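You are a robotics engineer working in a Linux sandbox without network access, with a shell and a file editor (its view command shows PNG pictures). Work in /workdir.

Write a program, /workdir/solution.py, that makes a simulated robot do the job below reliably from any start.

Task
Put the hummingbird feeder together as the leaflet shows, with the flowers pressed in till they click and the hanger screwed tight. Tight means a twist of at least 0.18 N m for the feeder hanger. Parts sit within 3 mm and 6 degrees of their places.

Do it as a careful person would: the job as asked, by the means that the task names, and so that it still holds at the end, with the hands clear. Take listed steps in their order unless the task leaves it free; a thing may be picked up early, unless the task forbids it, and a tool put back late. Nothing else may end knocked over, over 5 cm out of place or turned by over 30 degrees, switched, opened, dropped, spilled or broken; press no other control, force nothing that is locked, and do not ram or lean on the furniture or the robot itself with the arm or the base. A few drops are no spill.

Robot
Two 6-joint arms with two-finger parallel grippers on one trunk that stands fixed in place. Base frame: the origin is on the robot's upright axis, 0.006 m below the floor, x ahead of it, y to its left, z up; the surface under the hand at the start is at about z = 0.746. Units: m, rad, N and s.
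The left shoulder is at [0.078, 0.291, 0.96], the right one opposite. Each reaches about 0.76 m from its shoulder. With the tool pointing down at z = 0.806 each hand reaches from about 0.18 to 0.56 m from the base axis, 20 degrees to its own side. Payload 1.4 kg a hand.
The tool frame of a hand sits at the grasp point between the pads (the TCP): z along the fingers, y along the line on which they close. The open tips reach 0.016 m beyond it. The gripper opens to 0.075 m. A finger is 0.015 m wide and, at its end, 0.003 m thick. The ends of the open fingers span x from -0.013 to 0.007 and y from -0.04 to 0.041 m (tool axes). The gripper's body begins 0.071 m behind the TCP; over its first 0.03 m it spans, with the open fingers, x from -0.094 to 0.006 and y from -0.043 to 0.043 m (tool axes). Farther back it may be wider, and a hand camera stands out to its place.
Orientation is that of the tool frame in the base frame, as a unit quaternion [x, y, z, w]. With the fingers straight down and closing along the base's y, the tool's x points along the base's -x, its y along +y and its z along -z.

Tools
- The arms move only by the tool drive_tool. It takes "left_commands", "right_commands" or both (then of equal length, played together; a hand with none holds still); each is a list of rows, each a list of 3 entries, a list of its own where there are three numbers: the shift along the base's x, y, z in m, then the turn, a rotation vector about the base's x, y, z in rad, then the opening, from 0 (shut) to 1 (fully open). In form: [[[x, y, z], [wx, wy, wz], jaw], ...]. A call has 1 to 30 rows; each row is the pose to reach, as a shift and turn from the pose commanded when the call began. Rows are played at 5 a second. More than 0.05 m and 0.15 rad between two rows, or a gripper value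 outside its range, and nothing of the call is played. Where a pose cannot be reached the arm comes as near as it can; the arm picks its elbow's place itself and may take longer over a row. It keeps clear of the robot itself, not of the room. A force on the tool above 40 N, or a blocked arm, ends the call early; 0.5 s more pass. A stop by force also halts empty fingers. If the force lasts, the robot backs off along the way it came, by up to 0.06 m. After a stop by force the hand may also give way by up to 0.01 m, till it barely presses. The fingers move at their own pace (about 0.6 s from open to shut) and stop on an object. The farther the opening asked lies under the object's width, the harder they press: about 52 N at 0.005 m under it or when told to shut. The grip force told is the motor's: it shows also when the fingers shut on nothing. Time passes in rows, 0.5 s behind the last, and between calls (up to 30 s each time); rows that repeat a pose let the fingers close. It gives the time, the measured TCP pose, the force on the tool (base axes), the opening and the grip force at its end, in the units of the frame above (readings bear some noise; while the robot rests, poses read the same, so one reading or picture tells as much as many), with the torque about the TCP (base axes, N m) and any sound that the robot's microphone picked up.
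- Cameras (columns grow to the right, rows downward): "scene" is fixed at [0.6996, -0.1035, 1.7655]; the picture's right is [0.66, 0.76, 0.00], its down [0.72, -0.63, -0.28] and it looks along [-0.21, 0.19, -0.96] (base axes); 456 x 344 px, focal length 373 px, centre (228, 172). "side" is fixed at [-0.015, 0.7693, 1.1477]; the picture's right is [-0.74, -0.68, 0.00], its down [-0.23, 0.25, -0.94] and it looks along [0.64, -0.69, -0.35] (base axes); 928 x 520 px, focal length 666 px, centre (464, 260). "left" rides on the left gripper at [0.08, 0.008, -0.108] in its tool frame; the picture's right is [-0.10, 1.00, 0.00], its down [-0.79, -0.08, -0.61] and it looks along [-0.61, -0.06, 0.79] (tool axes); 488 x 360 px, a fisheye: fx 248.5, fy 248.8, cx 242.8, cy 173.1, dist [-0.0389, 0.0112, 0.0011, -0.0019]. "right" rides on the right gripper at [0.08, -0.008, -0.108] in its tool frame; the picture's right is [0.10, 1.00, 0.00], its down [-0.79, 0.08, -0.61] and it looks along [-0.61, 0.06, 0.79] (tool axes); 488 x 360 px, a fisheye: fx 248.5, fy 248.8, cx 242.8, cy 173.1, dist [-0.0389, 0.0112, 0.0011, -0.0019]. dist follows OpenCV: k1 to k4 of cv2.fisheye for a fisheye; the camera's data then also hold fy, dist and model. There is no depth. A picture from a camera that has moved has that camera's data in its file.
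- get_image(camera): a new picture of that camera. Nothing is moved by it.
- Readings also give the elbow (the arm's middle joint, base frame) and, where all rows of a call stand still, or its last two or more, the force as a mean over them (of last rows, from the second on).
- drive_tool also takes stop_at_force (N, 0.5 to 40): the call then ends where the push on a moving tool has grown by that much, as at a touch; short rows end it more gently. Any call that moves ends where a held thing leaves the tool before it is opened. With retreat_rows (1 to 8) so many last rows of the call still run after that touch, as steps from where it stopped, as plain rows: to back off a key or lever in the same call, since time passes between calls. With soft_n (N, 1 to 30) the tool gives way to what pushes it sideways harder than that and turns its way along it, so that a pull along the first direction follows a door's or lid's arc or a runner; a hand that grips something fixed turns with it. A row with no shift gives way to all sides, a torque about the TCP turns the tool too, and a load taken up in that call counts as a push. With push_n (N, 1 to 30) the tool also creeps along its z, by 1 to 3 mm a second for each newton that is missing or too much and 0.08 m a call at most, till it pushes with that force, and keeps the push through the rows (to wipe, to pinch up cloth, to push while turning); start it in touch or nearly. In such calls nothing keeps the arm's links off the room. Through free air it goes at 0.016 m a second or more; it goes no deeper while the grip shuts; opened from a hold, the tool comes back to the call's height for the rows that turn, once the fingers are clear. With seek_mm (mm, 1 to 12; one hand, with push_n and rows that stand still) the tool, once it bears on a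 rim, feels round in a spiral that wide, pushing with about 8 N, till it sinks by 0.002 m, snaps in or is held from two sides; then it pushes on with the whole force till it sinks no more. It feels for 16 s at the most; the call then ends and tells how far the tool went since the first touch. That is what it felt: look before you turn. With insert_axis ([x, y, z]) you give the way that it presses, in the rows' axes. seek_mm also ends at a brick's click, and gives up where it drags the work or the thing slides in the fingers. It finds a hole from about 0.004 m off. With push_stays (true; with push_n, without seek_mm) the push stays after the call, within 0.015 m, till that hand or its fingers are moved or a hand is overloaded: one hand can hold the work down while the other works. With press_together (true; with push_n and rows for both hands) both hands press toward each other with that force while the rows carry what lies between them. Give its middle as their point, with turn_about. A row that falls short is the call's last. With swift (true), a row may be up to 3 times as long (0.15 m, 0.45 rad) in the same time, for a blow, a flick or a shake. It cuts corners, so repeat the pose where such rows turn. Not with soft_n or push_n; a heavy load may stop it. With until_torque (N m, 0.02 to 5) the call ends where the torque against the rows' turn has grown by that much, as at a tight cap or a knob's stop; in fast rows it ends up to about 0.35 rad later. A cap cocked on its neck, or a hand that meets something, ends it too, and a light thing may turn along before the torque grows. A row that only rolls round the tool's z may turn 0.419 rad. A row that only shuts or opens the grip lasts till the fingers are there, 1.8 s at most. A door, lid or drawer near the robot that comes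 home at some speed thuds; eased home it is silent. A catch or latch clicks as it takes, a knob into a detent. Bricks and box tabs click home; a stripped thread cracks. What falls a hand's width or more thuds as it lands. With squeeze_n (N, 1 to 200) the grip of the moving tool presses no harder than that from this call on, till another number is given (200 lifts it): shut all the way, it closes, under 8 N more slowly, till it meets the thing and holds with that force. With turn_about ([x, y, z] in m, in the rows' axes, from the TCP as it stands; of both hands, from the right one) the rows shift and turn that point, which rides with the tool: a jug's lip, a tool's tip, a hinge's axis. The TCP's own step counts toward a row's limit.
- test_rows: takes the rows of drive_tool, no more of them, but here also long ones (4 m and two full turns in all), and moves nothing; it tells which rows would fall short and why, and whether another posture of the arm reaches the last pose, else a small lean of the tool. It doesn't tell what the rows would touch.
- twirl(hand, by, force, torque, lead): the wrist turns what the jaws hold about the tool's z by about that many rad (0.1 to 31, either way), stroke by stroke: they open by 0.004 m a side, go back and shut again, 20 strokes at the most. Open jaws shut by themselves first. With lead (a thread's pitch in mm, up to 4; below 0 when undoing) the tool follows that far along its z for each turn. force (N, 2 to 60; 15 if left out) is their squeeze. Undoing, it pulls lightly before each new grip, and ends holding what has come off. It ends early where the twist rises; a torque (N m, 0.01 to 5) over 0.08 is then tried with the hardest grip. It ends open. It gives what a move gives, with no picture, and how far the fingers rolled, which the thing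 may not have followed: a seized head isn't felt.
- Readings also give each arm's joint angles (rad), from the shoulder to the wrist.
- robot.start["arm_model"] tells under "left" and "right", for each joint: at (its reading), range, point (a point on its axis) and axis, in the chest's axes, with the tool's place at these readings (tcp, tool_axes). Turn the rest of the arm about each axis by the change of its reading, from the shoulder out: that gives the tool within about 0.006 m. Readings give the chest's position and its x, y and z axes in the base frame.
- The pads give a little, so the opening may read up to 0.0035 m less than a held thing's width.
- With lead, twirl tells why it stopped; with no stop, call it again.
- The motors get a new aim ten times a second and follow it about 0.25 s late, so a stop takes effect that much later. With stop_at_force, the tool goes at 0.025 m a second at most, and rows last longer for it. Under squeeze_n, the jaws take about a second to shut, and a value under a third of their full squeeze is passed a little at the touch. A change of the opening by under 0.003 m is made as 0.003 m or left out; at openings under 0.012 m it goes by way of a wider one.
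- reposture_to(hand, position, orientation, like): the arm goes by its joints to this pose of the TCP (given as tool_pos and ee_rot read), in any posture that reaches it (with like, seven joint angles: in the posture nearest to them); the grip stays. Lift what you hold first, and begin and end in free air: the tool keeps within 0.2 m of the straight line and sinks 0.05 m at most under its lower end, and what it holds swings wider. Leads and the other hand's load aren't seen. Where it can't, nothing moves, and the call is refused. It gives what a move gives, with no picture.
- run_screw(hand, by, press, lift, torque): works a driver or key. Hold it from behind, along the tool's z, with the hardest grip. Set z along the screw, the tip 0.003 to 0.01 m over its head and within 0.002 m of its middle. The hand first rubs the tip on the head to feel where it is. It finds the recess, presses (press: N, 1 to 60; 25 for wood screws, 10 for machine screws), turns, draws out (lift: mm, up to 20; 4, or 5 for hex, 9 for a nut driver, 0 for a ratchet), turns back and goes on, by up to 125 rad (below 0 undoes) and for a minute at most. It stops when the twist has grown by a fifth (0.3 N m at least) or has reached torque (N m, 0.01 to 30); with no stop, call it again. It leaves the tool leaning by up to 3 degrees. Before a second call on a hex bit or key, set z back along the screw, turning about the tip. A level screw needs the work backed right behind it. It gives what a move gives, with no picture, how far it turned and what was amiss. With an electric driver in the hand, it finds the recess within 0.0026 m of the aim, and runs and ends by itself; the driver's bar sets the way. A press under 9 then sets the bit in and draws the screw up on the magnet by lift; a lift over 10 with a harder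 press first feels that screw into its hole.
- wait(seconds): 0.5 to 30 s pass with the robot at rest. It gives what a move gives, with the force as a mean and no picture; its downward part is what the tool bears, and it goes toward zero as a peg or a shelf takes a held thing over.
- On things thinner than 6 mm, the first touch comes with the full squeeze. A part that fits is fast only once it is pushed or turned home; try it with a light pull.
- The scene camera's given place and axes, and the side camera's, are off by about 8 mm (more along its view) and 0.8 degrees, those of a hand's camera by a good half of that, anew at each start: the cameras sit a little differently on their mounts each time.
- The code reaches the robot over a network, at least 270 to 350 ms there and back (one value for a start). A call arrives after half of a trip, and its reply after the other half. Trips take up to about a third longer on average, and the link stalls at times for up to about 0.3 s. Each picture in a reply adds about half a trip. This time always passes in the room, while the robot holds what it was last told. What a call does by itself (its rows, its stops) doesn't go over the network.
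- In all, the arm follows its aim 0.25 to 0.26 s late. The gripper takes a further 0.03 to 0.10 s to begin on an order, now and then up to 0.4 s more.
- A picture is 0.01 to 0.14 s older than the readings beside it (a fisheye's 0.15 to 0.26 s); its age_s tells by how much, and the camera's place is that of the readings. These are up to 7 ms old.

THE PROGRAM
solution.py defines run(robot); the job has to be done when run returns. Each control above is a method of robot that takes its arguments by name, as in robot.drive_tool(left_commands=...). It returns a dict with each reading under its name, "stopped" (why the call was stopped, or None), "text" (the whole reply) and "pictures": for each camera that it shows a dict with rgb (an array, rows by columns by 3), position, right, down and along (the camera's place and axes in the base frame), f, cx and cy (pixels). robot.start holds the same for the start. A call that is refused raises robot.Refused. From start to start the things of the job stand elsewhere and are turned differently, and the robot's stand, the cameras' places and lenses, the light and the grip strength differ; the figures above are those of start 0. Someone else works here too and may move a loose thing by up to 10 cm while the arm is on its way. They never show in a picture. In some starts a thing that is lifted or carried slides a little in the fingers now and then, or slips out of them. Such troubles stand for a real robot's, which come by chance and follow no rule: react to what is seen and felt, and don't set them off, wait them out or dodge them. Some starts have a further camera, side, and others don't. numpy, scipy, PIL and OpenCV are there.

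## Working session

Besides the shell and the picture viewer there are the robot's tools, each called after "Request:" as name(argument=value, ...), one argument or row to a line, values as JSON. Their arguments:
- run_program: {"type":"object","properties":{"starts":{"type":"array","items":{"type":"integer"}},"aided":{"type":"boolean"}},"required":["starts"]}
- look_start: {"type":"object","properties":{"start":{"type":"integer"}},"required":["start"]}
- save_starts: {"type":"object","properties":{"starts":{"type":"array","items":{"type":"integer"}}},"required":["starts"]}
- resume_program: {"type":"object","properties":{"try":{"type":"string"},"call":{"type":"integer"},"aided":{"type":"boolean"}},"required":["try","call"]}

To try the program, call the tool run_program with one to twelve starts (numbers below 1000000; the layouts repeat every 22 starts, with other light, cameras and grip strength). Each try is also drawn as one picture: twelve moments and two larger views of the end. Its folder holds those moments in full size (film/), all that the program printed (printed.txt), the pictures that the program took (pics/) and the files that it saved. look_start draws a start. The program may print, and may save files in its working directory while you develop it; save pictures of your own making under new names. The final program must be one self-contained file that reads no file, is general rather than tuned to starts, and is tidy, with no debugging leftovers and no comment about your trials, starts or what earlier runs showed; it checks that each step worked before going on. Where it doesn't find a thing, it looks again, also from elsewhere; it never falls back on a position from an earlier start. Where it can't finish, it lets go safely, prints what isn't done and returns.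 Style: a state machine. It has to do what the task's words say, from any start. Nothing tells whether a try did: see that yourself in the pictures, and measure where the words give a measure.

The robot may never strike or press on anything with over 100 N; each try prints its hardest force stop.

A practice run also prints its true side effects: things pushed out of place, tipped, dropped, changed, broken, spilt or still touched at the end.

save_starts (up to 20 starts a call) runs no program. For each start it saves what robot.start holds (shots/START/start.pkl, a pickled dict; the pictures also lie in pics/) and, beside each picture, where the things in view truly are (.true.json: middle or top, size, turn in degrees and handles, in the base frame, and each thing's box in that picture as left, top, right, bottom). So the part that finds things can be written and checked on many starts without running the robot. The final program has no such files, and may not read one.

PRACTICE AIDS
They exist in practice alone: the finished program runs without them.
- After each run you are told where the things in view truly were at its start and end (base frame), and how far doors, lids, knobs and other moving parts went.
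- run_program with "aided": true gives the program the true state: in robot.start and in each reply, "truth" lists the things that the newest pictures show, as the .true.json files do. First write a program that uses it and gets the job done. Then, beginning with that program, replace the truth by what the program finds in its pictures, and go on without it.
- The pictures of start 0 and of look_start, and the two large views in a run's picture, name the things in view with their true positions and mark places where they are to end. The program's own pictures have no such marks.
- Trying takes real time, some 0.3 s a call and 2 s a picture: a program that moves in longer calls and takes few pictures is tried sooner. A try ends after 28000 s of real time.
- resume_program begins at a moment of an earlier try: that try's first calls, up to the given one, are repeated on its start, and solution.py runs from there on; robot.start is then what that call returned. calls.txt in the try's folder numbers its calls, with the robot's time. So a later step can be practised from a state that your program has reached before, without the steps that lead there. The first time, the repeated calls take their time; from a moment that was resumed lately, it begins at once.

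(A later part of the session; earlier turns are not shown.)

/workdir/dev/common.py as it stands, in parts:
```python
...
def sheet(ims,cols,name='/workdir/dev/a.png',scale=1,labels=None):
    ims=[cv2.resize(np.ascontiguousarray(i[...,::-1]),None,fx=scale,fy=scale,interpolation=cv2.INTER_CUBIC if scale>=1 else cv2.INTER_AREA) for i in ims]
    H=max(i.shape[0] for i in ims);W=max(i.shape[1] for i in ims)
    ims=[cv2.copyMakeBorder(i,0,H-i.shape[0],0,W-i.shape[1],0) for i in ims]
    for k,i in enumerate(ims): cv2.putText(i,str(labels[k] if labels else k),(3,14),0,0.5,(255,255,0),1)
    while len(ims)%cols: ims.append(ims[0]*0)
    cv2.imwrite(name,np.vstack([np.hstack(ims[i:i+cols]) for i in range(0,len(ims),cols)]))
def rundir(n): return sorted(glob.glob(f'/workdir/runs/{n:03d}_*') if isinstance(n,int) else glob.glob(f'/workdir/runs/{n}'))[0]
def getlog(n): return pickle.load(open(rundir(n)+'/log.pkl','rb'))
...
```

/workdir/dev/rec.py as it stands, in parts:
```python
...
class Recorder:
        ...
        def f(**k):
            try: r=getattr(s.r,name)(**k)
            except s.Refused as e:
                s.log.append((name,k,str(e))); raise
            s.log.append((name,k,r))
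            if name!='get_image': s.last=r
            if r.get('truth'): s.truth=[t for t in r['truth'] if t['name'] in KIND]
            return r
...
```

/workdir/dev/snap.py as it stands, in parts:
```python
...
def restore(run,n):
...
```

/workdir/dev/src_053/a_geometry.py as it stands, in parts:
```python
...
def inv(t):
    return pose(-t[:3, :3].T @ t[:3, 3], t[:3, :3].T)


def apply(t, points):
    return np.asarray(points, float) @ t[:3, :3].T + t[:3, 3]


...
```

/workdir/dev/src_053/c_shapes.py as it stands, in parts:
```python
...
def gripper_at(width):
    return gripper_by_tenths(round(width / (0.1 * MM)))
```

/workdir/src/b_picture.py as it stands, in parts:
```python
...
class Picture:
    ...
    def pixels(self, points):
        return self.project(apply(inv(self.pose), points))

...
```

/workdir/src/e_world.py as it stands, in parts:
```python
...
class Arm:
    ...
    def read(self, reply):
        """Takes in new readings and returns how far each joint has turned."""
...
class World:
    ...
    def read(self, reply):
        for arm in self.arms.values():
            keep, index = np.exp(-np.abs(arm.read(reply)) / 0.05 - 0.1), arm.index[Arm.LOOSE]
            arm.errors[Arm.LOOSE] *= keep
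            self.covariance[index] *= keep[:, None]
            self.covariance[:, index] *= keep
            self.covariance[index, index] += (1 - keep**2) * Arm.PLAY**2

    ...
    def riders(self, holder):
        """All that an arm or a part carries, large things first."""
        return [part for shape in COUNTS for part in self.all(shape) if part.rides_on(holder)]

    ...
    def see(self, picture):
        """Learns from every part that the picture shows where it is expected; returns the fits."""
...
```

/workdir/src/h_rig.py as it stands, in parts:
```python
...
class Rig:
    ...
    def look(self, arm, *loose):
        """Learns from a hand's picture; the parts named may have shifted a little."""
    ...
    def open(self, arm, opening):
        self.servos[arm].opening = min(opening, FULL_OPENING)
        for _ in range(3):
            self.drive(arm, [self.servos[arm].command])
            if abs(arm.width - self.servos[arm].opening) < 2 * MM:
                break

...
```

```bash
cd /workdir/dev && cat t49.py; cat > t60.py <<'E'
from snap import *
run='055_start8041'; ims=[];lab=[]
for n in (275,277,279,281,285,289,320,323):
    J,P=restore(run,n); W=J.world; W.see(P)
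    c=P.pixels(np.array([.402,.223,.754])); q=45; size=360; k=size/2/q
    ims.append(cv2.warpAffine(np.clip(P.rgb*1.2,0,255).astype(np.uint8),np.array([[k,0,size/2-k*c[0]],[0,k,size/2-k*c[1]]]),(size,size),flags=cv2.INTER_CUBIC)); lab.append(str(n))
    print([t for t in J.truth if 'hanger' in t['name']])
sheet(ims,4,labels=lab)
E
python3 t60.py | cut -c1-400; grep -n -A16 "^HANGER" ../src/c_shapes.py; sed -n '/^class Shape/,/^def spins/p' ../src/c_shapes.py
```

```text
# crops of a true place in all pictures of a run
from snap import *
run=sys.argv[1]; at=np.array(eval(sys.argv[2]))/1e3; S,L=snaps(run); R=[]
for n in sorted(S):
    if len(sys.argv)>3 and not int(sys.argv[3])<=n<=int(sys.argv[4]): continue
    if L[n][1]['camera']=='scene' and n>8: continue
    J,P=restore(run,n); c=P.pixels(at); d=norm(at-P.pose[:3,3])
    if P.shows(c) and not J.world.screen(P,J.world.all(FLOWER))(at[None])[0]:
        q=.04/d*P.focal[0]; k=90/q
        R.append((d,n,cv2.warpAffine(L[n][2]['pictures'][P.name]['rgb'],np.array([[k,0,90-k*c[0]],[0,k,90-k*c[1]]]),(180,180),flags=cv2.INTER_CUBIC)))
R=sorted(sorted(R,key=lambda r:r[0])[:20],key=lambda r:r[1])
sheet([r[2] for r in R],10,labels=[f'{r[1]} {r[0]:.2f}' for r in R],name=os.environ.get('OUT','/workdir/dev/a.png'))
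[{'name': 'feeder hanger', 'centre': [0.405, 0.223, 0.757], 'size': [0.028, 0.028, 0.074], 'yaw': 112.0, 'tilt': 92, 'foot_top_z': [0.738, 0.777]}]
[{'name': 'feeder hanger', 'centre': [0.405, 0.223, 0.757], 'size': [0.028, 0.028, 0.074], 'yaw': 112.0, 'tilt': 92, 'foot_top_z': [0.738, 0.777]}]
[{'name': 'feeder hanger', 'centre': [0.405, 0.223, 0.757], 'size': [0.028, 0.028, 0.074], 'yaw': 112.0, 'tilt': 92, 'foot_top_z': [0.738, 0.777]}]
[{'name': 'feeder hanger', 'centre': [0.405, 0.223, 0.757], 'size': [0.028, 0.028, 0.074], 'yaw': 112.0, 'tilt': 92, 'foot_top_z': [0.738, 0.777]}]
[{'name': 'feeder hanger', 'centre': [0.405, 0.223, 0.757], 'size': [0.028, 0.028, 0.074], 'yaw': 112.0, 'tilt': 92, 'foot_top_z': [0.738, 0.777]}]
[{'name': 'feeder hanger', 'centre': [0.405, 0.223, 0.757], 'size': [0.028, 0.028, 0.074], 'yaw': 112.0, 'tilt': 92, 'foot_top_z': [0.738, 0.777]}]
[{'name': 'feeder hanger', 'centre': [0.405, 0.223, 0.757], 'size': [0.028, 0.028, 0.074], 'yaw': 112.0, 'tilt': 92, 'foot_top_z': [0.738, 0.777]}]
[{'name': 'feeder hanger', 'centre': [0.405, 0.223, 0.757], 'size': [0.028, 0.028, 0.074], 'yaw': 112.0, 'tilt': 92, 'foot_top_z': [0.738, 0.777]}]
188:HANGER = Shape(
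189-    "hanger", YELLOW, 1000, 2, [0, 102],
190-    bulk=[lathe([(14, 0), (14, 16.5)]), lathe([(2.7, 16.5), (2.7, 34), (2.7, 50)], 8)],
191-    lit=[(YELLOW, lathe([(13.1, 0), (13.8, 0.7), (13.8, 15.7), (13.1, 16.4)], 32)),
192-         (YELLOW, lathe([(7, 16.4), (2.8, 21)], 12)), (YELLOW, lathe([(2.8, 17), (2.8, 50)], 12))],
193-    wires=[(YELLOW, EYE, 1.9 * MM)], holes=[(YELLOW, circle(3, 0, 12), -1)],
194-    brim=np.vstack([EYE * 1.18 - EZ * 11 * MM + EY * y * MM for y in (-2, 2)]))
195-RACK = Shape(
196-    "rack", YELLOW, 9000, 2, [0], slack=0.7,
197-    bulk=[box((-104, 104), (-22, 22), (0, 15))],
198-    lit=[(YELLOW, box(np.linspace(-104, 104, 7), (-22, 22), (0, 15)))],
199-    holes=[(YELLOW, circle(5, 15, 16, (x, 0)), 1) for x in range(-80, 81, 40)])
200-LEAFLET = Shape(
201-    "leaflet", RED, 1200, 1, [0], slack=4, anchor=printed(127, 61, 0, 0)[0],
202-    bulk=[np.vstack([apply(SHEET, box((-212, 212), (-4, 300), (-4,))), box((-212, 212), (190,), (0,))])],
203-    lit=[(RED, printed(*disc)) for disc in ((127, 61, 37, 37), (-25, 54, 50, 27), (-151, 38, 33, 18),
204-                                            (-49, 196, 33, 19), (51, 183, 33, 18))]
class Shape:
    """A kind of thing: how it looks, what room it takes and how it can rest on the table.

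    colour, area (mm2) and anchor: the patch by which it is noticed, and that patch's middle.
    fold: how often its look repeats in a turn (0: round).  rests: tilts at which it can lie.
    lit and shaded: (colour, corners) of convex solids; from far above, the lit ones stand out
    against the shaded ones.  wires: (colour, closed polygon, radius).  holes: (colour, rim,
    +1 in an upper face or -1 in a lower one).  bulk: corners of the solids that block the view.
    brim: points on its thin outer pieces.  slack: how far (mm) all this may be off.
    """

    def __init__(self, name, colour, area, fold, rests, bulk, lit, shaded=(), wires=(), holes=(), brim=None,
                 anchor=EZ * 14 * MM, slack=0.1):
        self.name, self.colour, self.area, self.fold, self.anchor = name, colour, area * MM**2, fold, anchor
        self.rests, self.slack = [tilt * DEG for tilt in rests], slack
        self.lit, self.shaded, self.wires, self.holes = list(lit), list(shaded), wires, holes
        self.hulls = [Hull(corners) for corners in bulk]
        self.screens = self.hulls + ([Hull(brim)] if shaded else [])
        self.solids = bulk + ([] if brim is None else [brim])
        self.points = np.vstack(self.solids)
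        self.radius, self.height = norm(self.points[:, :2], axis=1).max(), self.points[:, 2].max()
        self.middle = EZ * self.height / 2
        self.extent = max(self.radius, self.height / 2)

    def outline(self, eye, focal):
        """Outline points seen from the eye, their outward directions and their colours."""
        view, distance = rot(turn_onto(EZ, self.middle - eye)), norm(self.middle - eye)
        pixel = distance / focal

        def flat(points):
            p = (points - eye) @ view
            return p[:, :2] / np.maximum(p[:, 2:], 1e-3)

        def rim(corners, spacing):
            points, tangent = along(corners, spacing * pixel)
            return points, unit(cross(tangent, points - eye))

        pieces, areas = [], []
        for i, (colour, corners) in enumerate(self.lit + self.shaded):
            layer = int(i < len(self.lit) or eye[2] < self.height or distance < 0.16)
            xy = flat(corners)
            order = cv2.convexHull(xy.astype(np.float32), returnPoints=False)[:, 0]
            areas.append((colour, layer, xy[order]))
            pieces.append(rim(corners[order], 2) + (colour, layer))
        for colour, corners, radius in self.wires:
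            points, out = rim(corners, 3)
            pieces += [(points + s * radius * out, s * out, colour, 1) for s in (1, -1)]
        for colour, corners, side in self.holes:
            if side * unit(eye - corners[0])[2] > 0.3 and (colour < DARK or pixel < 1.2 * MM):
                pieces.append(rim(corners[::side], 1.5 if colour < DARK else 3) + (colour, 2))
        points, out = (np.vstack([p[i] for p in pieces]) for i in (0, 1))
        colours, layers = (np.repeat([p[i] for p in pieces], [len(p[0]) for p in pieces]) for i in (2, 3))
        beside = points + 1.5 * pixel * out
        probes = np.stack([flat(beside), flat(points - 2.5 * pixel * out)])
        keep = np.ones(len(points), bool)
        for colour, layer, polygon in areas:
            inward = sides_of(polygon)[:, ::-1] * [-1, 1]
            outer, inner = (probes @ inward.T >= (polygon * inward).sum(1)).all(-1)
            keep &= ~((colours == colour) & ((outer & (layers <= layer)) | (inner & (layers < layer))))
        for colour, corners, radius in self.wires:
            core = along(corners, radius)[0]
            gaps = norm(probes[0][:, None] - flat(core), axis=-1) * norm(core - eye, axis=1)
            keep &= (colours != colour) | (gaps.min(1) > radius)
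        for hull in self.hulls:
            keep &= ~hull.hides(eye, np.where(layers[:, None] == 2, points, beside), -0.8 * MM)
        return points[keep], out[keep], colours[keep]

    def rest_near(self, at):
        return min(self.rests, key=lambda rest: abs(rest - tilt_of(at)))

    def resting(self, xy, level, tilt, heading=0.0):
        """The pose in which it lies on a level surface with its middle over xy."""
        axes = rot(EZ * heading) @ rot(EX * tilt)
        origin = np.asarray(xy)[:2] - (axes @ self.middle)[:2]
        return pose(np.r_[origin, level - (self.points @ axes[2]).min()], axes)


PERCH_RADIUS, PERCH_Z = 90, 21
PORTS = circle(45, 11, 5)
EYE = circle(10.8, 0)[:, [0, 2, 1]] + EZ * 61 * MM
SHEET = pose(EZ * 5 * MM, rot(EX * 60 * DEG))        # the leaflet's face


def printed(x, y, half_width, half_height):
    """An ellipse on the leaflet, given in mm."""
    return apply(SHEET, circle(1, 0) * [half_width, half_height, 1] + np.array([x, y, 0]) * MM)


DISH = Shape(
    "dish", RED, 2500, 4, [0],
    bulk=[lathe([(57, 0), (68, 30)], 48), lathe([(5, 30), (5, 69)], 12), lathe([(2.5, 69), (2.5, 81)], 8)],
    lit=[(YELLOW, lathe([(2.6, 68), (2.6, 79.3), (1.7, 80.5)], 12))]
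    + [(RED, bar(0.74 * end, end, 2.3)) for end in circle(PERCH_RADIUS, PERCH_Z, 4)],
    wires=[(RED, circle(PERCH_RADIUS, PERCH_Z), 2.6 * MM)],
    brim=lathe([(PERCH_RADIUS + 3, PERCH_Z), (PERCH_RADIUS, PERCH_Z + 3)], 48))
COVER = Shape(
    "cover", RED, 14000, 5, [0],
    bulk=[lathe([(62, 0), (68, 8), (68, 11), (55, 11), (42, 11), (28, 11)], 48), lathe([(15, 11), (15, 31)])],
    lit=[(RED, lathe([(67.9, 8.5), (68, 11)], 72)), (RED, lathe([(15, 11), (15, 31)]))],
    holes=[(RED, port + circle(4.7, 0, 16), 1) for port in PORTS] + [(RED, circle(5.7, 31, 16), 1)])
FLOWER = Shape(
    "flower", YELLOW, 500, 5, [0, 180, 73],
    bulk=[lathe([(4, 0), (4, 10.7)], 12), lathe([(8.9, 10.7), (8.9, 21)], 12)],
    lit=[(YELLOW, lathe([(5.2, 21.7), (4.2, 22.4), (2, 22.9)], 16, c / MM)) for c in circle(7.4, 0, 5)],
    shaded=[(YELLOW, lathe([(3.2, 0), (4.2, 1.3), (4.2, 10.7)], 16)), (YELLOW, lathe([(8.9, 10.7), (8.9, 21)]))]
    + [(YELLOW, np.vstack([circle(5.2, 21.7, 16, c / MM), circle(3.6, 12.5, 8, 0.77 * c / MM)]))
       for c in circle(7.4, 0, 5)],
    holes=[(YELLOW, circle(2.2, 22, 10), 1)], brim=lathe([(12, 21), (12, 23)]))
GUARD = Shape(
    "ant guard", GREEN, 1700, 0, [0, 180, 90],
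    bulk=[lathe([(24, 0), (24, 16), (12, 16)], 32)],
    lit=[(GREEN, lathe([(23.9, 0.3), (23.9, 15.7)], 40))],
    holes=[(BRIGHT, circle(21, 16, 40), 1), (DARK, circle(9.7, 16), 1), (BRIGHT, circle(5.7, 16), 1),
           (BRIGHT, circle(5.7, 0), -1)])
HANGER = Shape(
    "hanger", YELLOW, 1000, 2, [0, 102],
    bulk=[lathe([(14, 0), (14, 16.5)]), lathe([(2.7, 16.5), (2.7, 34), (2.7, 50)], 8)],
    lit=[(YELLOW, lathe([(13.1, 0), (13.8, 0.7), (13.8, 15.7), (13.1, 16.4)], 32)),
         (YELLOW, lathe([(7, 16.4), (2.8, 21)], 12)), (YELLOW, lathe([(2.8, 17), (2.8, 50)], 12))],
    wires=[(YELLOW, EYE, 1.9 * MM)], holes=[(YELLOW, circle(3, 0, 12), -1)],
    brim=np.vstack([EYE * 1.18 - EZ * 11 * MM + EY * y * MM for y in (-2, 2)]))
RACK = Shape(
    "rack", YELLOW, 9000, 2, [0], slack=0.7,
    bulk=[box((-104, 104), (-22, 22), (0, 15))],
    lit=[(YELLOW, box(np.linspace(-104, 104, 7), (-22, 22), (0, 15)))],
    holes=[(YELLOW, circle(5, 15, 16, (x, 0)), 1) for x in range(-80, 81, 40)])
LEAFLET = Shape(
    "leaflet", RED, 1200, 1, [0], slack=4, anchor=printed(127, 61, 0, 0)[0],
    bulk=[np.vstack([apply(SHEET, box((-212, 212), (-4, 300), (-4,))), box((-212, 212), (190,), (0,))])],
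    lit=[(RED, printed(*disc)) for disc in ((127, 61, 37, 37), (-25, 54, 50, 27), (-151, 38, 33, 18),
                                            (-49, 196, 33, 19), (51, 183, 33, 18))]
    + [(GREEN, printed(153, 199, 24, 19))])

FIXTURES = (LEAFLET, RACK)
# The bench's top and the wall at its right end, measured from the rack that is screwed to it.
BENCH_TOP = np.array([[-860, -330], [370, 530]]) * MM
WALL = 395 * MM
COUNTS = {LEAFLET: 1, RACK: 1, COVER: 1, DISH: 1, GUARD: 1, HANGER: 1, FLOWER: 5}
# Heights of the parts' undersides at home: over the dish's underside, and a flower's over its port.
SEATS = {COVER: 23 * MM, FLOWER: -10.7 * MM, GUARD: 54 * MM, HANGER: 70 * MM}


class Gripper:
    """The gripper's solids and its fingers' outline in the tool frame, at one opening."""

    name, fold, middle = "gripper", 0, np.zeros(3)
    EDGE = np.array([[-58, 0.8, -46.5], [-16.2, 0.2, 1.7], [-3.7, 0.1, 14.9], [6.2, 0.3, 15.8],
                     [6.8, 2.7, 15.5], [6.6, 7.6, -11.5], [6.3, 23.0, -47.7]]) * MM
    TIP = np.array([[7, 0, 16], [7, 2.7, 16], [-3, 0, 16], [-3, 2.7, 16],
                    [7, 0, -11.5], [7, 7.6, -11.5], [-28, 0, -11.5], [-24, 7.6, -11.5]]) * MM
    ROOT = np.vstack([TIP[4:], box((7, -68), (0, 24), (-48, -52))])
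    BODY = [Hull(box((-94, 6), (-52, 52), (-71, -110))),
            Hull(lathe([(32, -110), (32, -200)], 12, (-44, 0))),
            Hull(bar(np.array([-20, 0, -118]) * MM, np.array([87, 0, -118]) * MM, 6)),
            Hull(np.vstack([box((71, 103), (-20, 20), (-118,)), box((87,), (-20, 20), (-102, -134))]))]

    def __init__(self, width):
        self.width = width
        fingers = [Hull((corners + EY * width / 2) * [1, side, 1])
                   for corners in (self.TIP, self.ROOT) for side in (1, -1)]
        span = width / 2 / MM + 24
        self.hulls = fingers + [Hull(box((7, -94), (-span, span), (-52, -72)))] + self.BODY

    @cached_property
    def points(self):
        """Points on its surface, closest together at the fingertips, and round its camera and the wrist."""
        camera, wrist = self.BODY[-1], lathe([(80, -135), (80, -198)], 24, (-44, 0))
        return np.vstack([hull.skin((4 if i < 2 else 14) * MM) for i, hull in enumerate(self.hulls[:-1])]
                         + [camera.centre + 1.15 * (camera.skin(8 * MM) - camera.centre), wrist])

    def outline(self, eye, focal):
        points, out = [], []
        for side in (1, -1):
            edge = (self.EDGE + EY * self.width / 2) * [1, side, 1]
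            for a, b, count in zip(edge, edge[1:], (7, 8, 4, 2, 9, 10)):
                p = np.linspace(a, b, count + 2)[1:-1]
                points.append(p)
                out.append(side * unit(cross(b - a, p - eye)))
        points = np.vstack(points)
        return points, np.vstack(out), np.full(len(points), DARK)


@lru_cache(maxsize=None)
def gripper_by_tenths(tenths):
    return Gripper(tenths * 0.1 * MM)


def gripper_at(width):
    return gripper_by_tenths(round(width / (0.1 * MM)))
```

View /workdir/dev/a.png

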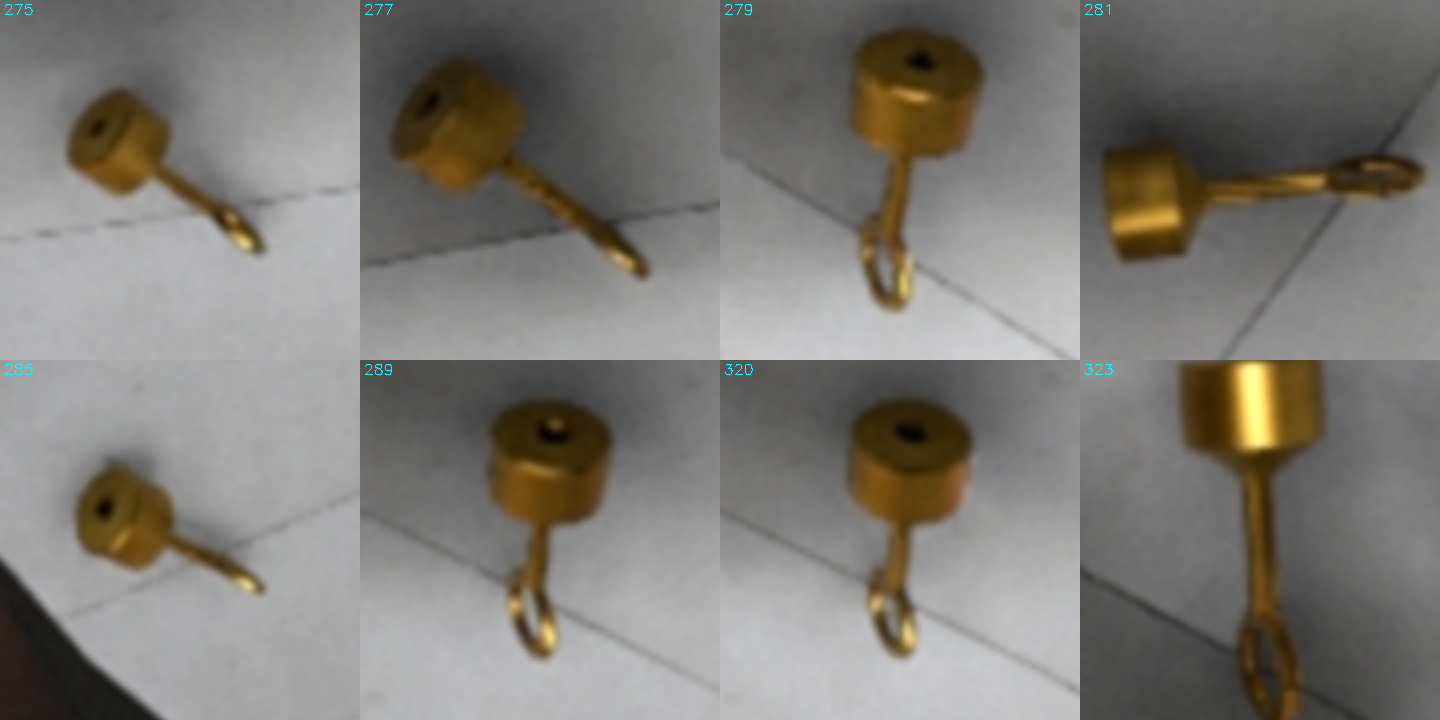

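```bash
cd /workdir/dev && sed -n 1,75p ../src/g_plan.py && cat > t61.py <<'E'
from snap import *
import re
R=[]
for run in sys.argv[1:]:
    L=getlog(run); lines=open(rundir(run)+'/o.txt').read().split('\n')
    for i,l in enumerate(lines):
        if '== CLICK' in l:
            n=int(l.split()[0]); look=[x for x in lines[:i] if ' look ' in x][-1]; m=int(look.split()[0])
            J,P=restore(run,m); W=J.world; W.see(P); arm=W.arms[P.name]; f=W.riders(arm)[0]
            pts=apply(inv(f.local),np.vstack([h.corners for h in gripper_at(arm.width).hulls[:2]]))
            hs=[k-n for k in range(n+1,n+8) if L[k][0]=='drive_tool' and L[k][2].get('heard')=='snap' and L[k][2][arm.name+'_grasp_force']>20]
            ins=[x for x in lines[:i] if ' push ' in x and int(x.split()[0])>m]
            R.append((hs[:1] or [9],f"{run[-4:]} {n} snap@{hs} tip over shoulder {(pts[:,2].min()-.0107)*1e3:.1f} pushes before {len(ins)} "+ins[-1].split('dev')[1][:40]))
for r in sorted(R): print(r[1])
E
python3 t61.py 055_start804{0,1,2,3,4,5}
```

```text
# ---------------------------------------------------------------------------
# Planning grasps and regrasps
#
# In a proper grasp the fingers close on a level line across a part's axis.  Pitch and tilt
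# are angles about that line, so the grasp keeps their difference, its lean.
# ---------------------------------------------------------------------------
# Where a part is held: how high on its axis, how wide it is there, and that point's tool x and z.
Grip = namedtuple("Grip", "height width ahead depth")


def grips_in_mm(table):
    return {shape: Grip(*np.multiply(grip, MM)) for shape, grip in table.items()}


GRIPS = grips_in_mm({DISH: (66, 10, 0, 9), COVER: (24, 31, 0, 7), FLOWER: (21.5, 24, 0, 9.5),
                     GUARD: (12, 48, 0, 10), HANGER: (11.5, 28, 0, 8)})
FOOT_GRIPS = grips_in_mm({FLOWER: (12.3, 24, -4, 6.5), GUARD: (4, 48, -2, 7)})        # from the underside
STUD_GRIP = Grip(77.5 * MM, 5 * MM, 2 * MM, 11.5 * MM)
RAKE_GRIP = Grip(0, 0, 2 * MM, 9.5 * MM)
# Tilts (degrees) at which a part may be let go over the table, and the tilts it then settles at.
RELEASES = {DISH: {0: 0}, COVER: {0: 0}, FLOWER: {0: 0, 75: 75, 90: 75, 100: 75},
            GUARD: {0: 0, 10: 0, 25: 0, 90: 90, 100: 90}, HANGER: {0: 0, 15: 0, 20: 0, 25: 0, 100: 100}}
YAWS = np.arange(-180, 180, 15) * DEG
PITCHES = np.arange(-40, 61, 5) * DEG
REGRASP_COST = 4.0
HOVER = 0.05


class Hold(namedtuple("Hold", "point yaw pitch tilt grip roll cost arm gap", defaults=(0.0, 0.0, None, 0.0))):
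    """A way to hold a part: the point between the fingers, the tool's angles and the part's tilt."""

    @property
    def tool(self):
        axes = tool_axes(self.yaw, self.pitch, self.roll)
        return pose(self.point - axes @ [self.grip.ahead, 0, self.grip.depth], axes)

    @property
    def opening(self):
        return self.grip.width + self.gap

    @property
    def grasp(self):
        return self.arm, round((self.pitch - self.tilt) / (5 * DEG)) % 72

    def dearer(self, cost):
        return self._replace(cost=self.cost + cost)


def tilt_along(at, yaw):
    """A part's tilt, positive where its foot points along the yaw."""
    return np.arctan2(-at[0, 2] * np.cos(yaw) - at[1, 2] * np.sin(yaw), at[2, 2])


def over(value, limit, scale):
    return (np.maximum(value - limit, 0) / scale)**2


class Planner:
    """Finds the cheapest chain of grasps that brings one part to where it is wanted."""

    def __init__(self, world, part):
        self.world, self.part, self.shape = world, part, part.shape
        self.tight, self.roomy = Relief(world, 2.5 * MM, part), Relief(world, 8 * MM, part)
        rod_covered = self.shape is DISH and any(guard.holder for guard in world.all(GUARD))
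        self.grip = STUD_GRIP if rod_covered else GRIPS[self.shape]
        self.next = {}           # grasp -> (cost to the end, hold in which it is let go, whether that is the goal)

    def hold(self, at, yaw, pitch):
        tilt = tilt_along(at, yaw)
        from_foot = self.shape in FOOT_GRIPS and abs(wrap(pitch - tilt)) > 100 * DEG
        grip = FOOT_GRIPS[self.shape] if from_foot else self.grip
        return Hold(at[:3, 3] + at[:3, 2] * grip.height, yaw, pitch, tilt, grip)

    def holds(self, at, yaws=YAWS, pitches=PITCHES):
        """The ways in which the arms can hold the part at this pose."""
8040 153 snap@[2] tip over shoulder 1.1 pushes before 2  [1.5 0.0 0.5] F [1 2 -0] M -0.01
8040 273 snap@[2] tip over shoulder 0.8 pushes before 3  [-0.2 -0.5 1.0] F [0 0 0] M 0.01
8041 185 snap@[2] tip over shoulder 1.3 pushes before 4  [-0.6 -3.6 -1.9] F [-0 -0 -0] M -0.01
8042 141 snap@[2] tip over shoulder 0.8 pushes before 2  [-1.4 -0.2 0.5] F [-1 -0 0] M 0.01
8042 373 snap@[2] tip over shoulder 1.2 pushes before 3  [-1.0 -2.0 -1.3] F [-0 -1 0] M 0.01
8043 134 snap@[2] tip over shoulder 1.4 pushes before 2  [0.9 -0.1 0.7] F [0 -1 -0] M 0.02
8043 163 snap@[2] tip over shoulder 0.1 pushes before 4  [-0.4 0.1 -0.1] F [-0 0 -0] M 0.05
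8043 192 snap@[2] tip over shoulder 1.0 pushes before 2  [0.4 0.1 0.2] F [-1 1 0] M -0.03
8043 242 snap@[2] tip over shoulder 1.1 pushes before 2  [-0.2 -0.3 -0.2] F [0 -0 1] M -0.02
8044 146 snap@[2] tip over shoulder 0.3 pushes before 3  [-1.4 -2.0 -1.9] F [-1 -2 -1] M 0.0
8044 174 snap@[2] tip over shoulder 1.3 pushes before 2  [-0.1 -0.5 -2.2] F [-0 -0 0] M -0.01
8044 83 snap@[2] tip over shoulder -0.3 pushes before 4  [-1.1 -2.4 -1.5] F [-3 -3 0] M -0.01
8045 196 snap@[2] tip over shoulder 2.1 pushes before 4  [-2.9 1.0 -2.5] F [0 1 1] M 0.0
8040 125 snap@[3] tip over shoulder -0.6 pushes before 4  [-0.3 -1.2 -0.7] F [-1 0 -1] M 0.02
8040 235 snap@[3] tip over shoulder 0.8 pushes before 2  [0.2 -0.3 -0.0] F [-1 0 -0] M -0.02
8040 92 snap@[3] tip over shoulder 1.9 pushes before 2  [0.7 -0.6 1.8] F [-0 0 0] M 0.0
8041 126 snap@[3] tip over shoulder 0.9 pushes before 2  [0.3 -0.6 -0.2] F [-1 -0 0] M 0.01
8041 153 snap@[3] tip over shoulder 2.2 pushes before 2  [0.0 0.2 1.3] F [-0 -0 -0] M 0.0
8041 98 snap@[3] tip over shoulder 2.0 pushes before 4  [-2.5 -3.6 -1.9] F [-0 -2 0] M 0.0
8042 173 snap@[3] tip over shoulder 0.9 pushes before 2  [0.9 0.4 0.3] F [1 -1 0] M 0.02
8042 224 snap@[3] tip over shoulder -0.1 pushes before 2  [-0.1 0.6 1.4] F [-0 0 0] M 0.03
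8043 103 snap@[3] tip over shoulder 0.8 pushes before 4  [0.7 -2.9 -0.9] F [1 1 0] M -0.01
8044 116 snap@[3] tip over shoulder -0.8 pushes before 4  [-2.4 2.3 -2.3] F [-1 1 1] M 0.01
8045 125 snap@[3] tip over shoulder 1.5 pushes before 4  [-3.3 1.6 -1.6] F [-0 0 -0] M 0.01
8045 250 snap@[5] tip over shoulder -0.6 pushes before 3  [-1.7 0.5 -1.0] F [-1 0 0] M -0.03
8044 437 snap@[6] tip over shoulder 0.9 pushes before 7  [-2.1 -1.8 2.3] F [-1 -0 1] M 0.0
8040 196 snap@[] tip over shoulder -1.9 pushes before 2  [0.7 -0.7 0.4] F [-0 0 0] M 0.01
8041 214 snap@[] tip over shoulder -0.9 pushes before 2  [0.1 0.8 2.3] F [0 -1 0] M 0.0
8042 258 snap@[] tip over shoulder -1.8 pushes before 3  [-0.7 -2.0 -0.8] F [-0 -1 0] M 0.05
8045 156 snap@[] tip over shoulder -0.7 pushes before 2  [0.0 -0.9 -0.5] F [0 1 0] M -0.03
8045 84 snap@[] tip over shoulder -0.6 pushes before 2  [-0.1 -0.3 -0.1] F [-0 0 0] M -0.02
```

```bash
cd /workdir/dev && python3 - <<'E'
from snap import *
L=getlog('055_start8040'); print(L[200][2]['text'][:500])
E
sed -n 75,212p ../src/g_plan.py; cat ed.py
```

```text
t: 373.1
left_tool_pos: [0.3459, 0.1404, 0.7989]
left_ee_rot: [-0.123, 0.944, 0.008, 0.305]
left_wrist_force: [-0.1, -0.8, 13.5]
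left_moment: [0.01, -0.01, 0.01]
left_grip_width: 0.022
left_grasp_force: 50.4
left_joint angles: [0.632, 0.232, 0.0, 2.438, 0.005, 1.995, 0.789]
left_elbow: [0.125, 0.252, 1.2169]
left hand out of reach, approached as far as the arm can: row 1 (row 1: the arm would meet the robot's body; short by 0.006 m and 0.017 rad)
right_tool_pos: [0.2543, -0.3043, 0.9867]
right_e
        """The ways in which the arms can hold the part at this pose."""
        return self.rate([self.hold(at, yaw, pitch) for yaw in yaws for pitch in pitches])

    def rate(self, holds):
        """Keeps the holds that are within reach and clear, each with its arm, finger gap and cost."""
        tools = np.reshape([hold.tool for hold in holds], (-1, 4, 4))
        rooms, elbows = {}, {}
        for arm in self.world.arms.values():
            joints, room = arm.posture(np.array([tools, pose(EZ * HOVER) @ tools]))
            rooms[arm], elbows[arm] = np.minimum(room[0], room[1] + 0.04), joints[..., 2].min(0)
        some = np.flatnonzero(np.maximum(*rooms.values()) > 0.01)
        crowding, gaps = np.full(len(holds), np.inf), np.zeros(len(holds))
        for cost, relief, gap in ((0, self.roomy, 20 * MM), (1, self.tight, 16 * MM), (2.5, self.tight, 9 * MM)):
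            clear = relief.clearance(tools[some], gripper_at(GRIPS[self.shape].width + gap).points) > 1.5 * MM
            crowding[some[clear]], gaps[some[clear]], some = cost, gap, some[~clear]
        rated = []
        for arm, room in rooms.items():
            for i in np.flatnonzero((room > 0.01) & (crowding < np.inf)):
                hold, bearing = holds[i], arm.kinematics.bearing(holds[i].point)
                if arm.keeps_apart(tools[i]):
                    eyes = apply(tools[i], arm.mount[:3, 3]) + np.outer([0, HOVER], EZ)
                    blind = PLATFORM.hides(hold.point, eyes, 4 * MM).any()
                    cost = (crowding[i] + 4 * blind + 0.1 / (room[i] + 0.04) + 0.25 * wrap(hold.yaw - bearing)**2
                            + ((hold.pitch - 8 * DEG) / (45 * DEG))**4
                            + over(0.9, elbows[arm][i], 0.25) + over(0.62, elbows[arm][i], 0.08)
                            + 1.5 * sum(norm((tools[i] - tool) * [1, 1, 1, 10]) < 0.5 for tool in self.part.failures))
                    rated.append(hold._replace(arm=arm, gap=gaps[i]).dearer(cost))
        return rated

    @cached_property
    def spots(self):
        """Some free places on the table, each the roomiest of its neighbourhood."""
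        places = self.world.table_places()
        room = self.tight.room(places)
        worth = (np.minimum(room, self.shape.extent + 0.07) - 0.2 * np.abs(self.world.reach(places) - 0.35)
                 - 0.06 * norm(places - self.world.middle(self.world.one(DISH))[:2], axis=1))
        worth[room < self.shape.radius + (0.06 if self.shape is HANGER else 0.02)] = -1
        spots = []
        while len(spots) < 10 and worth.max() > -1:
            spots.append(places[worth.argmax()])
            worth[norm(places - spots[-1], axis=1) < 0.09] = -1
        return spots

    def offer(self, hold, cost, final):
        if cost < self.next.get(hold.grasp, (np.inf,))[0]:
            self.next[hold.grasp] = cost, hold, final

    def cost_from(self, hold):
        return hold.cost + self.next.get(hold.grasp, (np.inf,))[0]

    def add_goals(self, holds):
        for hold in holds:
            self.offer(hold, hold.cost, True)

    def add_regrasps(self):
        """Adds the ways that put the part down on the table and take it up again."""
        releases = {sign * a: sign * b for a, b in RELEASES[self.shape].items() for sign in (1, -1)}
        stops = []
        for tilt, rest in releases.items():
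            at = self.shape.resting((0, 0), self.world.table + 3 * MM * (tilt != rest), tilt * DEG, -np.pi / 2)
            holds = [self.hold(at, 0, pitch) for pitch in PITCHES]
            for hold in self.rate([hold._replace(point=np.array([*spot, hold.point[2]]), yaw=yaw)
                                   for spot in self.spots for yaw in YAWS for hold in holds]):
                heading = round(hold.yaw / DEG + 180 * (rest < 0)) % 360 if rest else None
                stops.append((hold, (*hold.point[:2], heading), abs(tilt - rest)))
        for _ in range(3):
            onward = {}
            for hold, place, fall in stops:
                if not fall:
                    onward[place] = min(onward.get(place, np.inf), self.cost_from(hold))
            for hold, place, fall in stops:
                self.offer(hold, hold.cost + REGRASP_COST + (fall / 15)**2 + onward.get(place, np.inf), False)

    def best_pick(self):
        """The best proper grasp of the part where it lies, or None."""
        at = self.world.pose(self.part)
        heading = np.arctan2(at[1, 2], at[0, 2])
        holds = self.holds(at, YAWS if abs(at[2, 2]) > 0.98 else [heading, heading + np.pi])
        if min(map(self.cost_from, holds), default=0) > REGRASP_COST + 1:
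            self.add_regrasps()
        return min((hold for hold in holds if self.cost_from(hold) < np.inf), key=self.cost_from, default=None)

    def best_release(self, held):
        """For a part in the hand: the hold in which to let it go, or None, and whether that is the goal."""
        if self.cost_from(held._replace(cost=0)) > REGRASP_COST + 1:
            self.add_regrasps()
        return self.next.get(held.grasp, (0, None, False))[1:]

    def pinches(self):
        """All the ways to get the part between the fingers, proper or not, the cheapest first."""
        world, at, grip = self.world, self.world.pose(self.part), GRIPS[self.shape]
        grip = grip._replace(height={FLOWER: 15 * MM, GUARD: 8 * MM, HANGER: 9 * MM}.get(self.shape, grip.height))
        centre = apply(at, EZ * grip.height)
        bearing = min(world.arms.values(), key=lambda arm: arm.kinematics.distance(centre)).kinematics.bearing(centre)
        rolls = {FLOWER: (0, 20, 28, 36, 44), GUARD: (0, 8, 15)}.get(self.shape, (0,))
        angles = {*product(range(-180, 180, 15), range(-40, 60, 10), [0]),
                  *product((0, -8, 8, -20, 20), [20, 35, 45, *range(50, 70, 2)], {*rolls, *np.negative(rolls)})}
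        holds = self.rate([
            Hold(centre + EZ * rise * MM, bearing + swing * DEG, pitch * DEG, 0,
                 grip._replace(depth=grip.depth + short * MM), roll * DEG, rise / 4 + short / 2 + (roll / 40)**2)
            for (swing, pitch, roll), rise, short in product(angles, (0, 2, 4), (0, 3))])
        for hold in sorted(holds, key=lambda hold: hold.cost):
            fingers = apply(inv(at) @ hold.tool, gripper_at(hold.opening - 4 * MM).points)
            if all(hull.distance(fingers).min() > 0 for hull in self.shape.screens):
                yield hold

    def best_drop(self, pick, height, within):
        """The hold that sets a part down on a free place as it was picked, held so high over the table."""
        kinematics, places = pick.arm.kinematics, self.world.table_places()[::3]
        reach, way = kinematics.distance(places), norm(places - self.world.middle(self.part)[:2], axis=1)
        room = np.minimum(self.tight.room(places) - self.shape.extent * (2 if self.shape is HANGER else 1), 0.07)
        cost = over(reach, 0.4, 0.1) + over(0.3, reach, 0.05) - room / 0.02 + way / 0.2
        drops = self.rate([
            pick._replace(point=np.r_[places[i], self.world.table + height], cost=cost[i],
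                          yaw=kinematics.bearing(places[i]) + swing * DEG)
            for i in sorted(np.flatnonzero((room > 0.01) & (reach < within)), key=cost.item)[:400]
            for swing in (0, -40, 40)])
        return min((drop for drop in drops if drop.arm is pick.arm), key=lambda hold: hold.cost, default=None)

    def best_haul(self):
        """For a part beyond a proper grasp: a pinch with which it can be brought to a better place."""
        at = self.world.pose(self.part)
        foot = apply(at, self.shape.points)[:, 2].min()
        for pick in islice(self.pinches(), 10):
            if self.best_drop(pick, pick.point[2] - foot, max(self.world.reach(pick.point) - 0.05, 0.45)):
                return pick
        return None

    def best_rake(self):
        """For a part at the very end of the reach: the fingertips laid flat over its top, to draw it nearer."""
        points = apply(self.world.pose(self.part), self.shape.points)
        top = points[points[:, 2] > points[:, 2].max() - 2 * MM].mean(0) + EZ * 4 * MM
        ways = product(self.world.arms.values(), range(58, 76, 2), (-75, 75)) if self.world.reach(top) > 0.64 else []
        holds = self.rate([Hold(top, arm.kinematics.bearing(top), pitch * DEG, 0, RAKE_GRIP, roll * DEG, 8)
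                           for arm, pitch, roll in ways])
        return min(holds, key=lambda hold: hold.cost, default=None)


def sub(f,a,b):
    f='/workdir/src/'+f; s=open(f).read(); assert s.count(a)==1,(f,a,s.count(a)); open(f,'w').write(s.replace(a,b))
def between(f,a,b,new):
    f='/workdir/src/'+f; s=open(f).read(); assert s.count(a)==1,(f,a,s.count(a)); i=s.index(a); j=s.index(b,i) if b else len(s); open(f,'w').write(s[:i]+new+s[j:])
```

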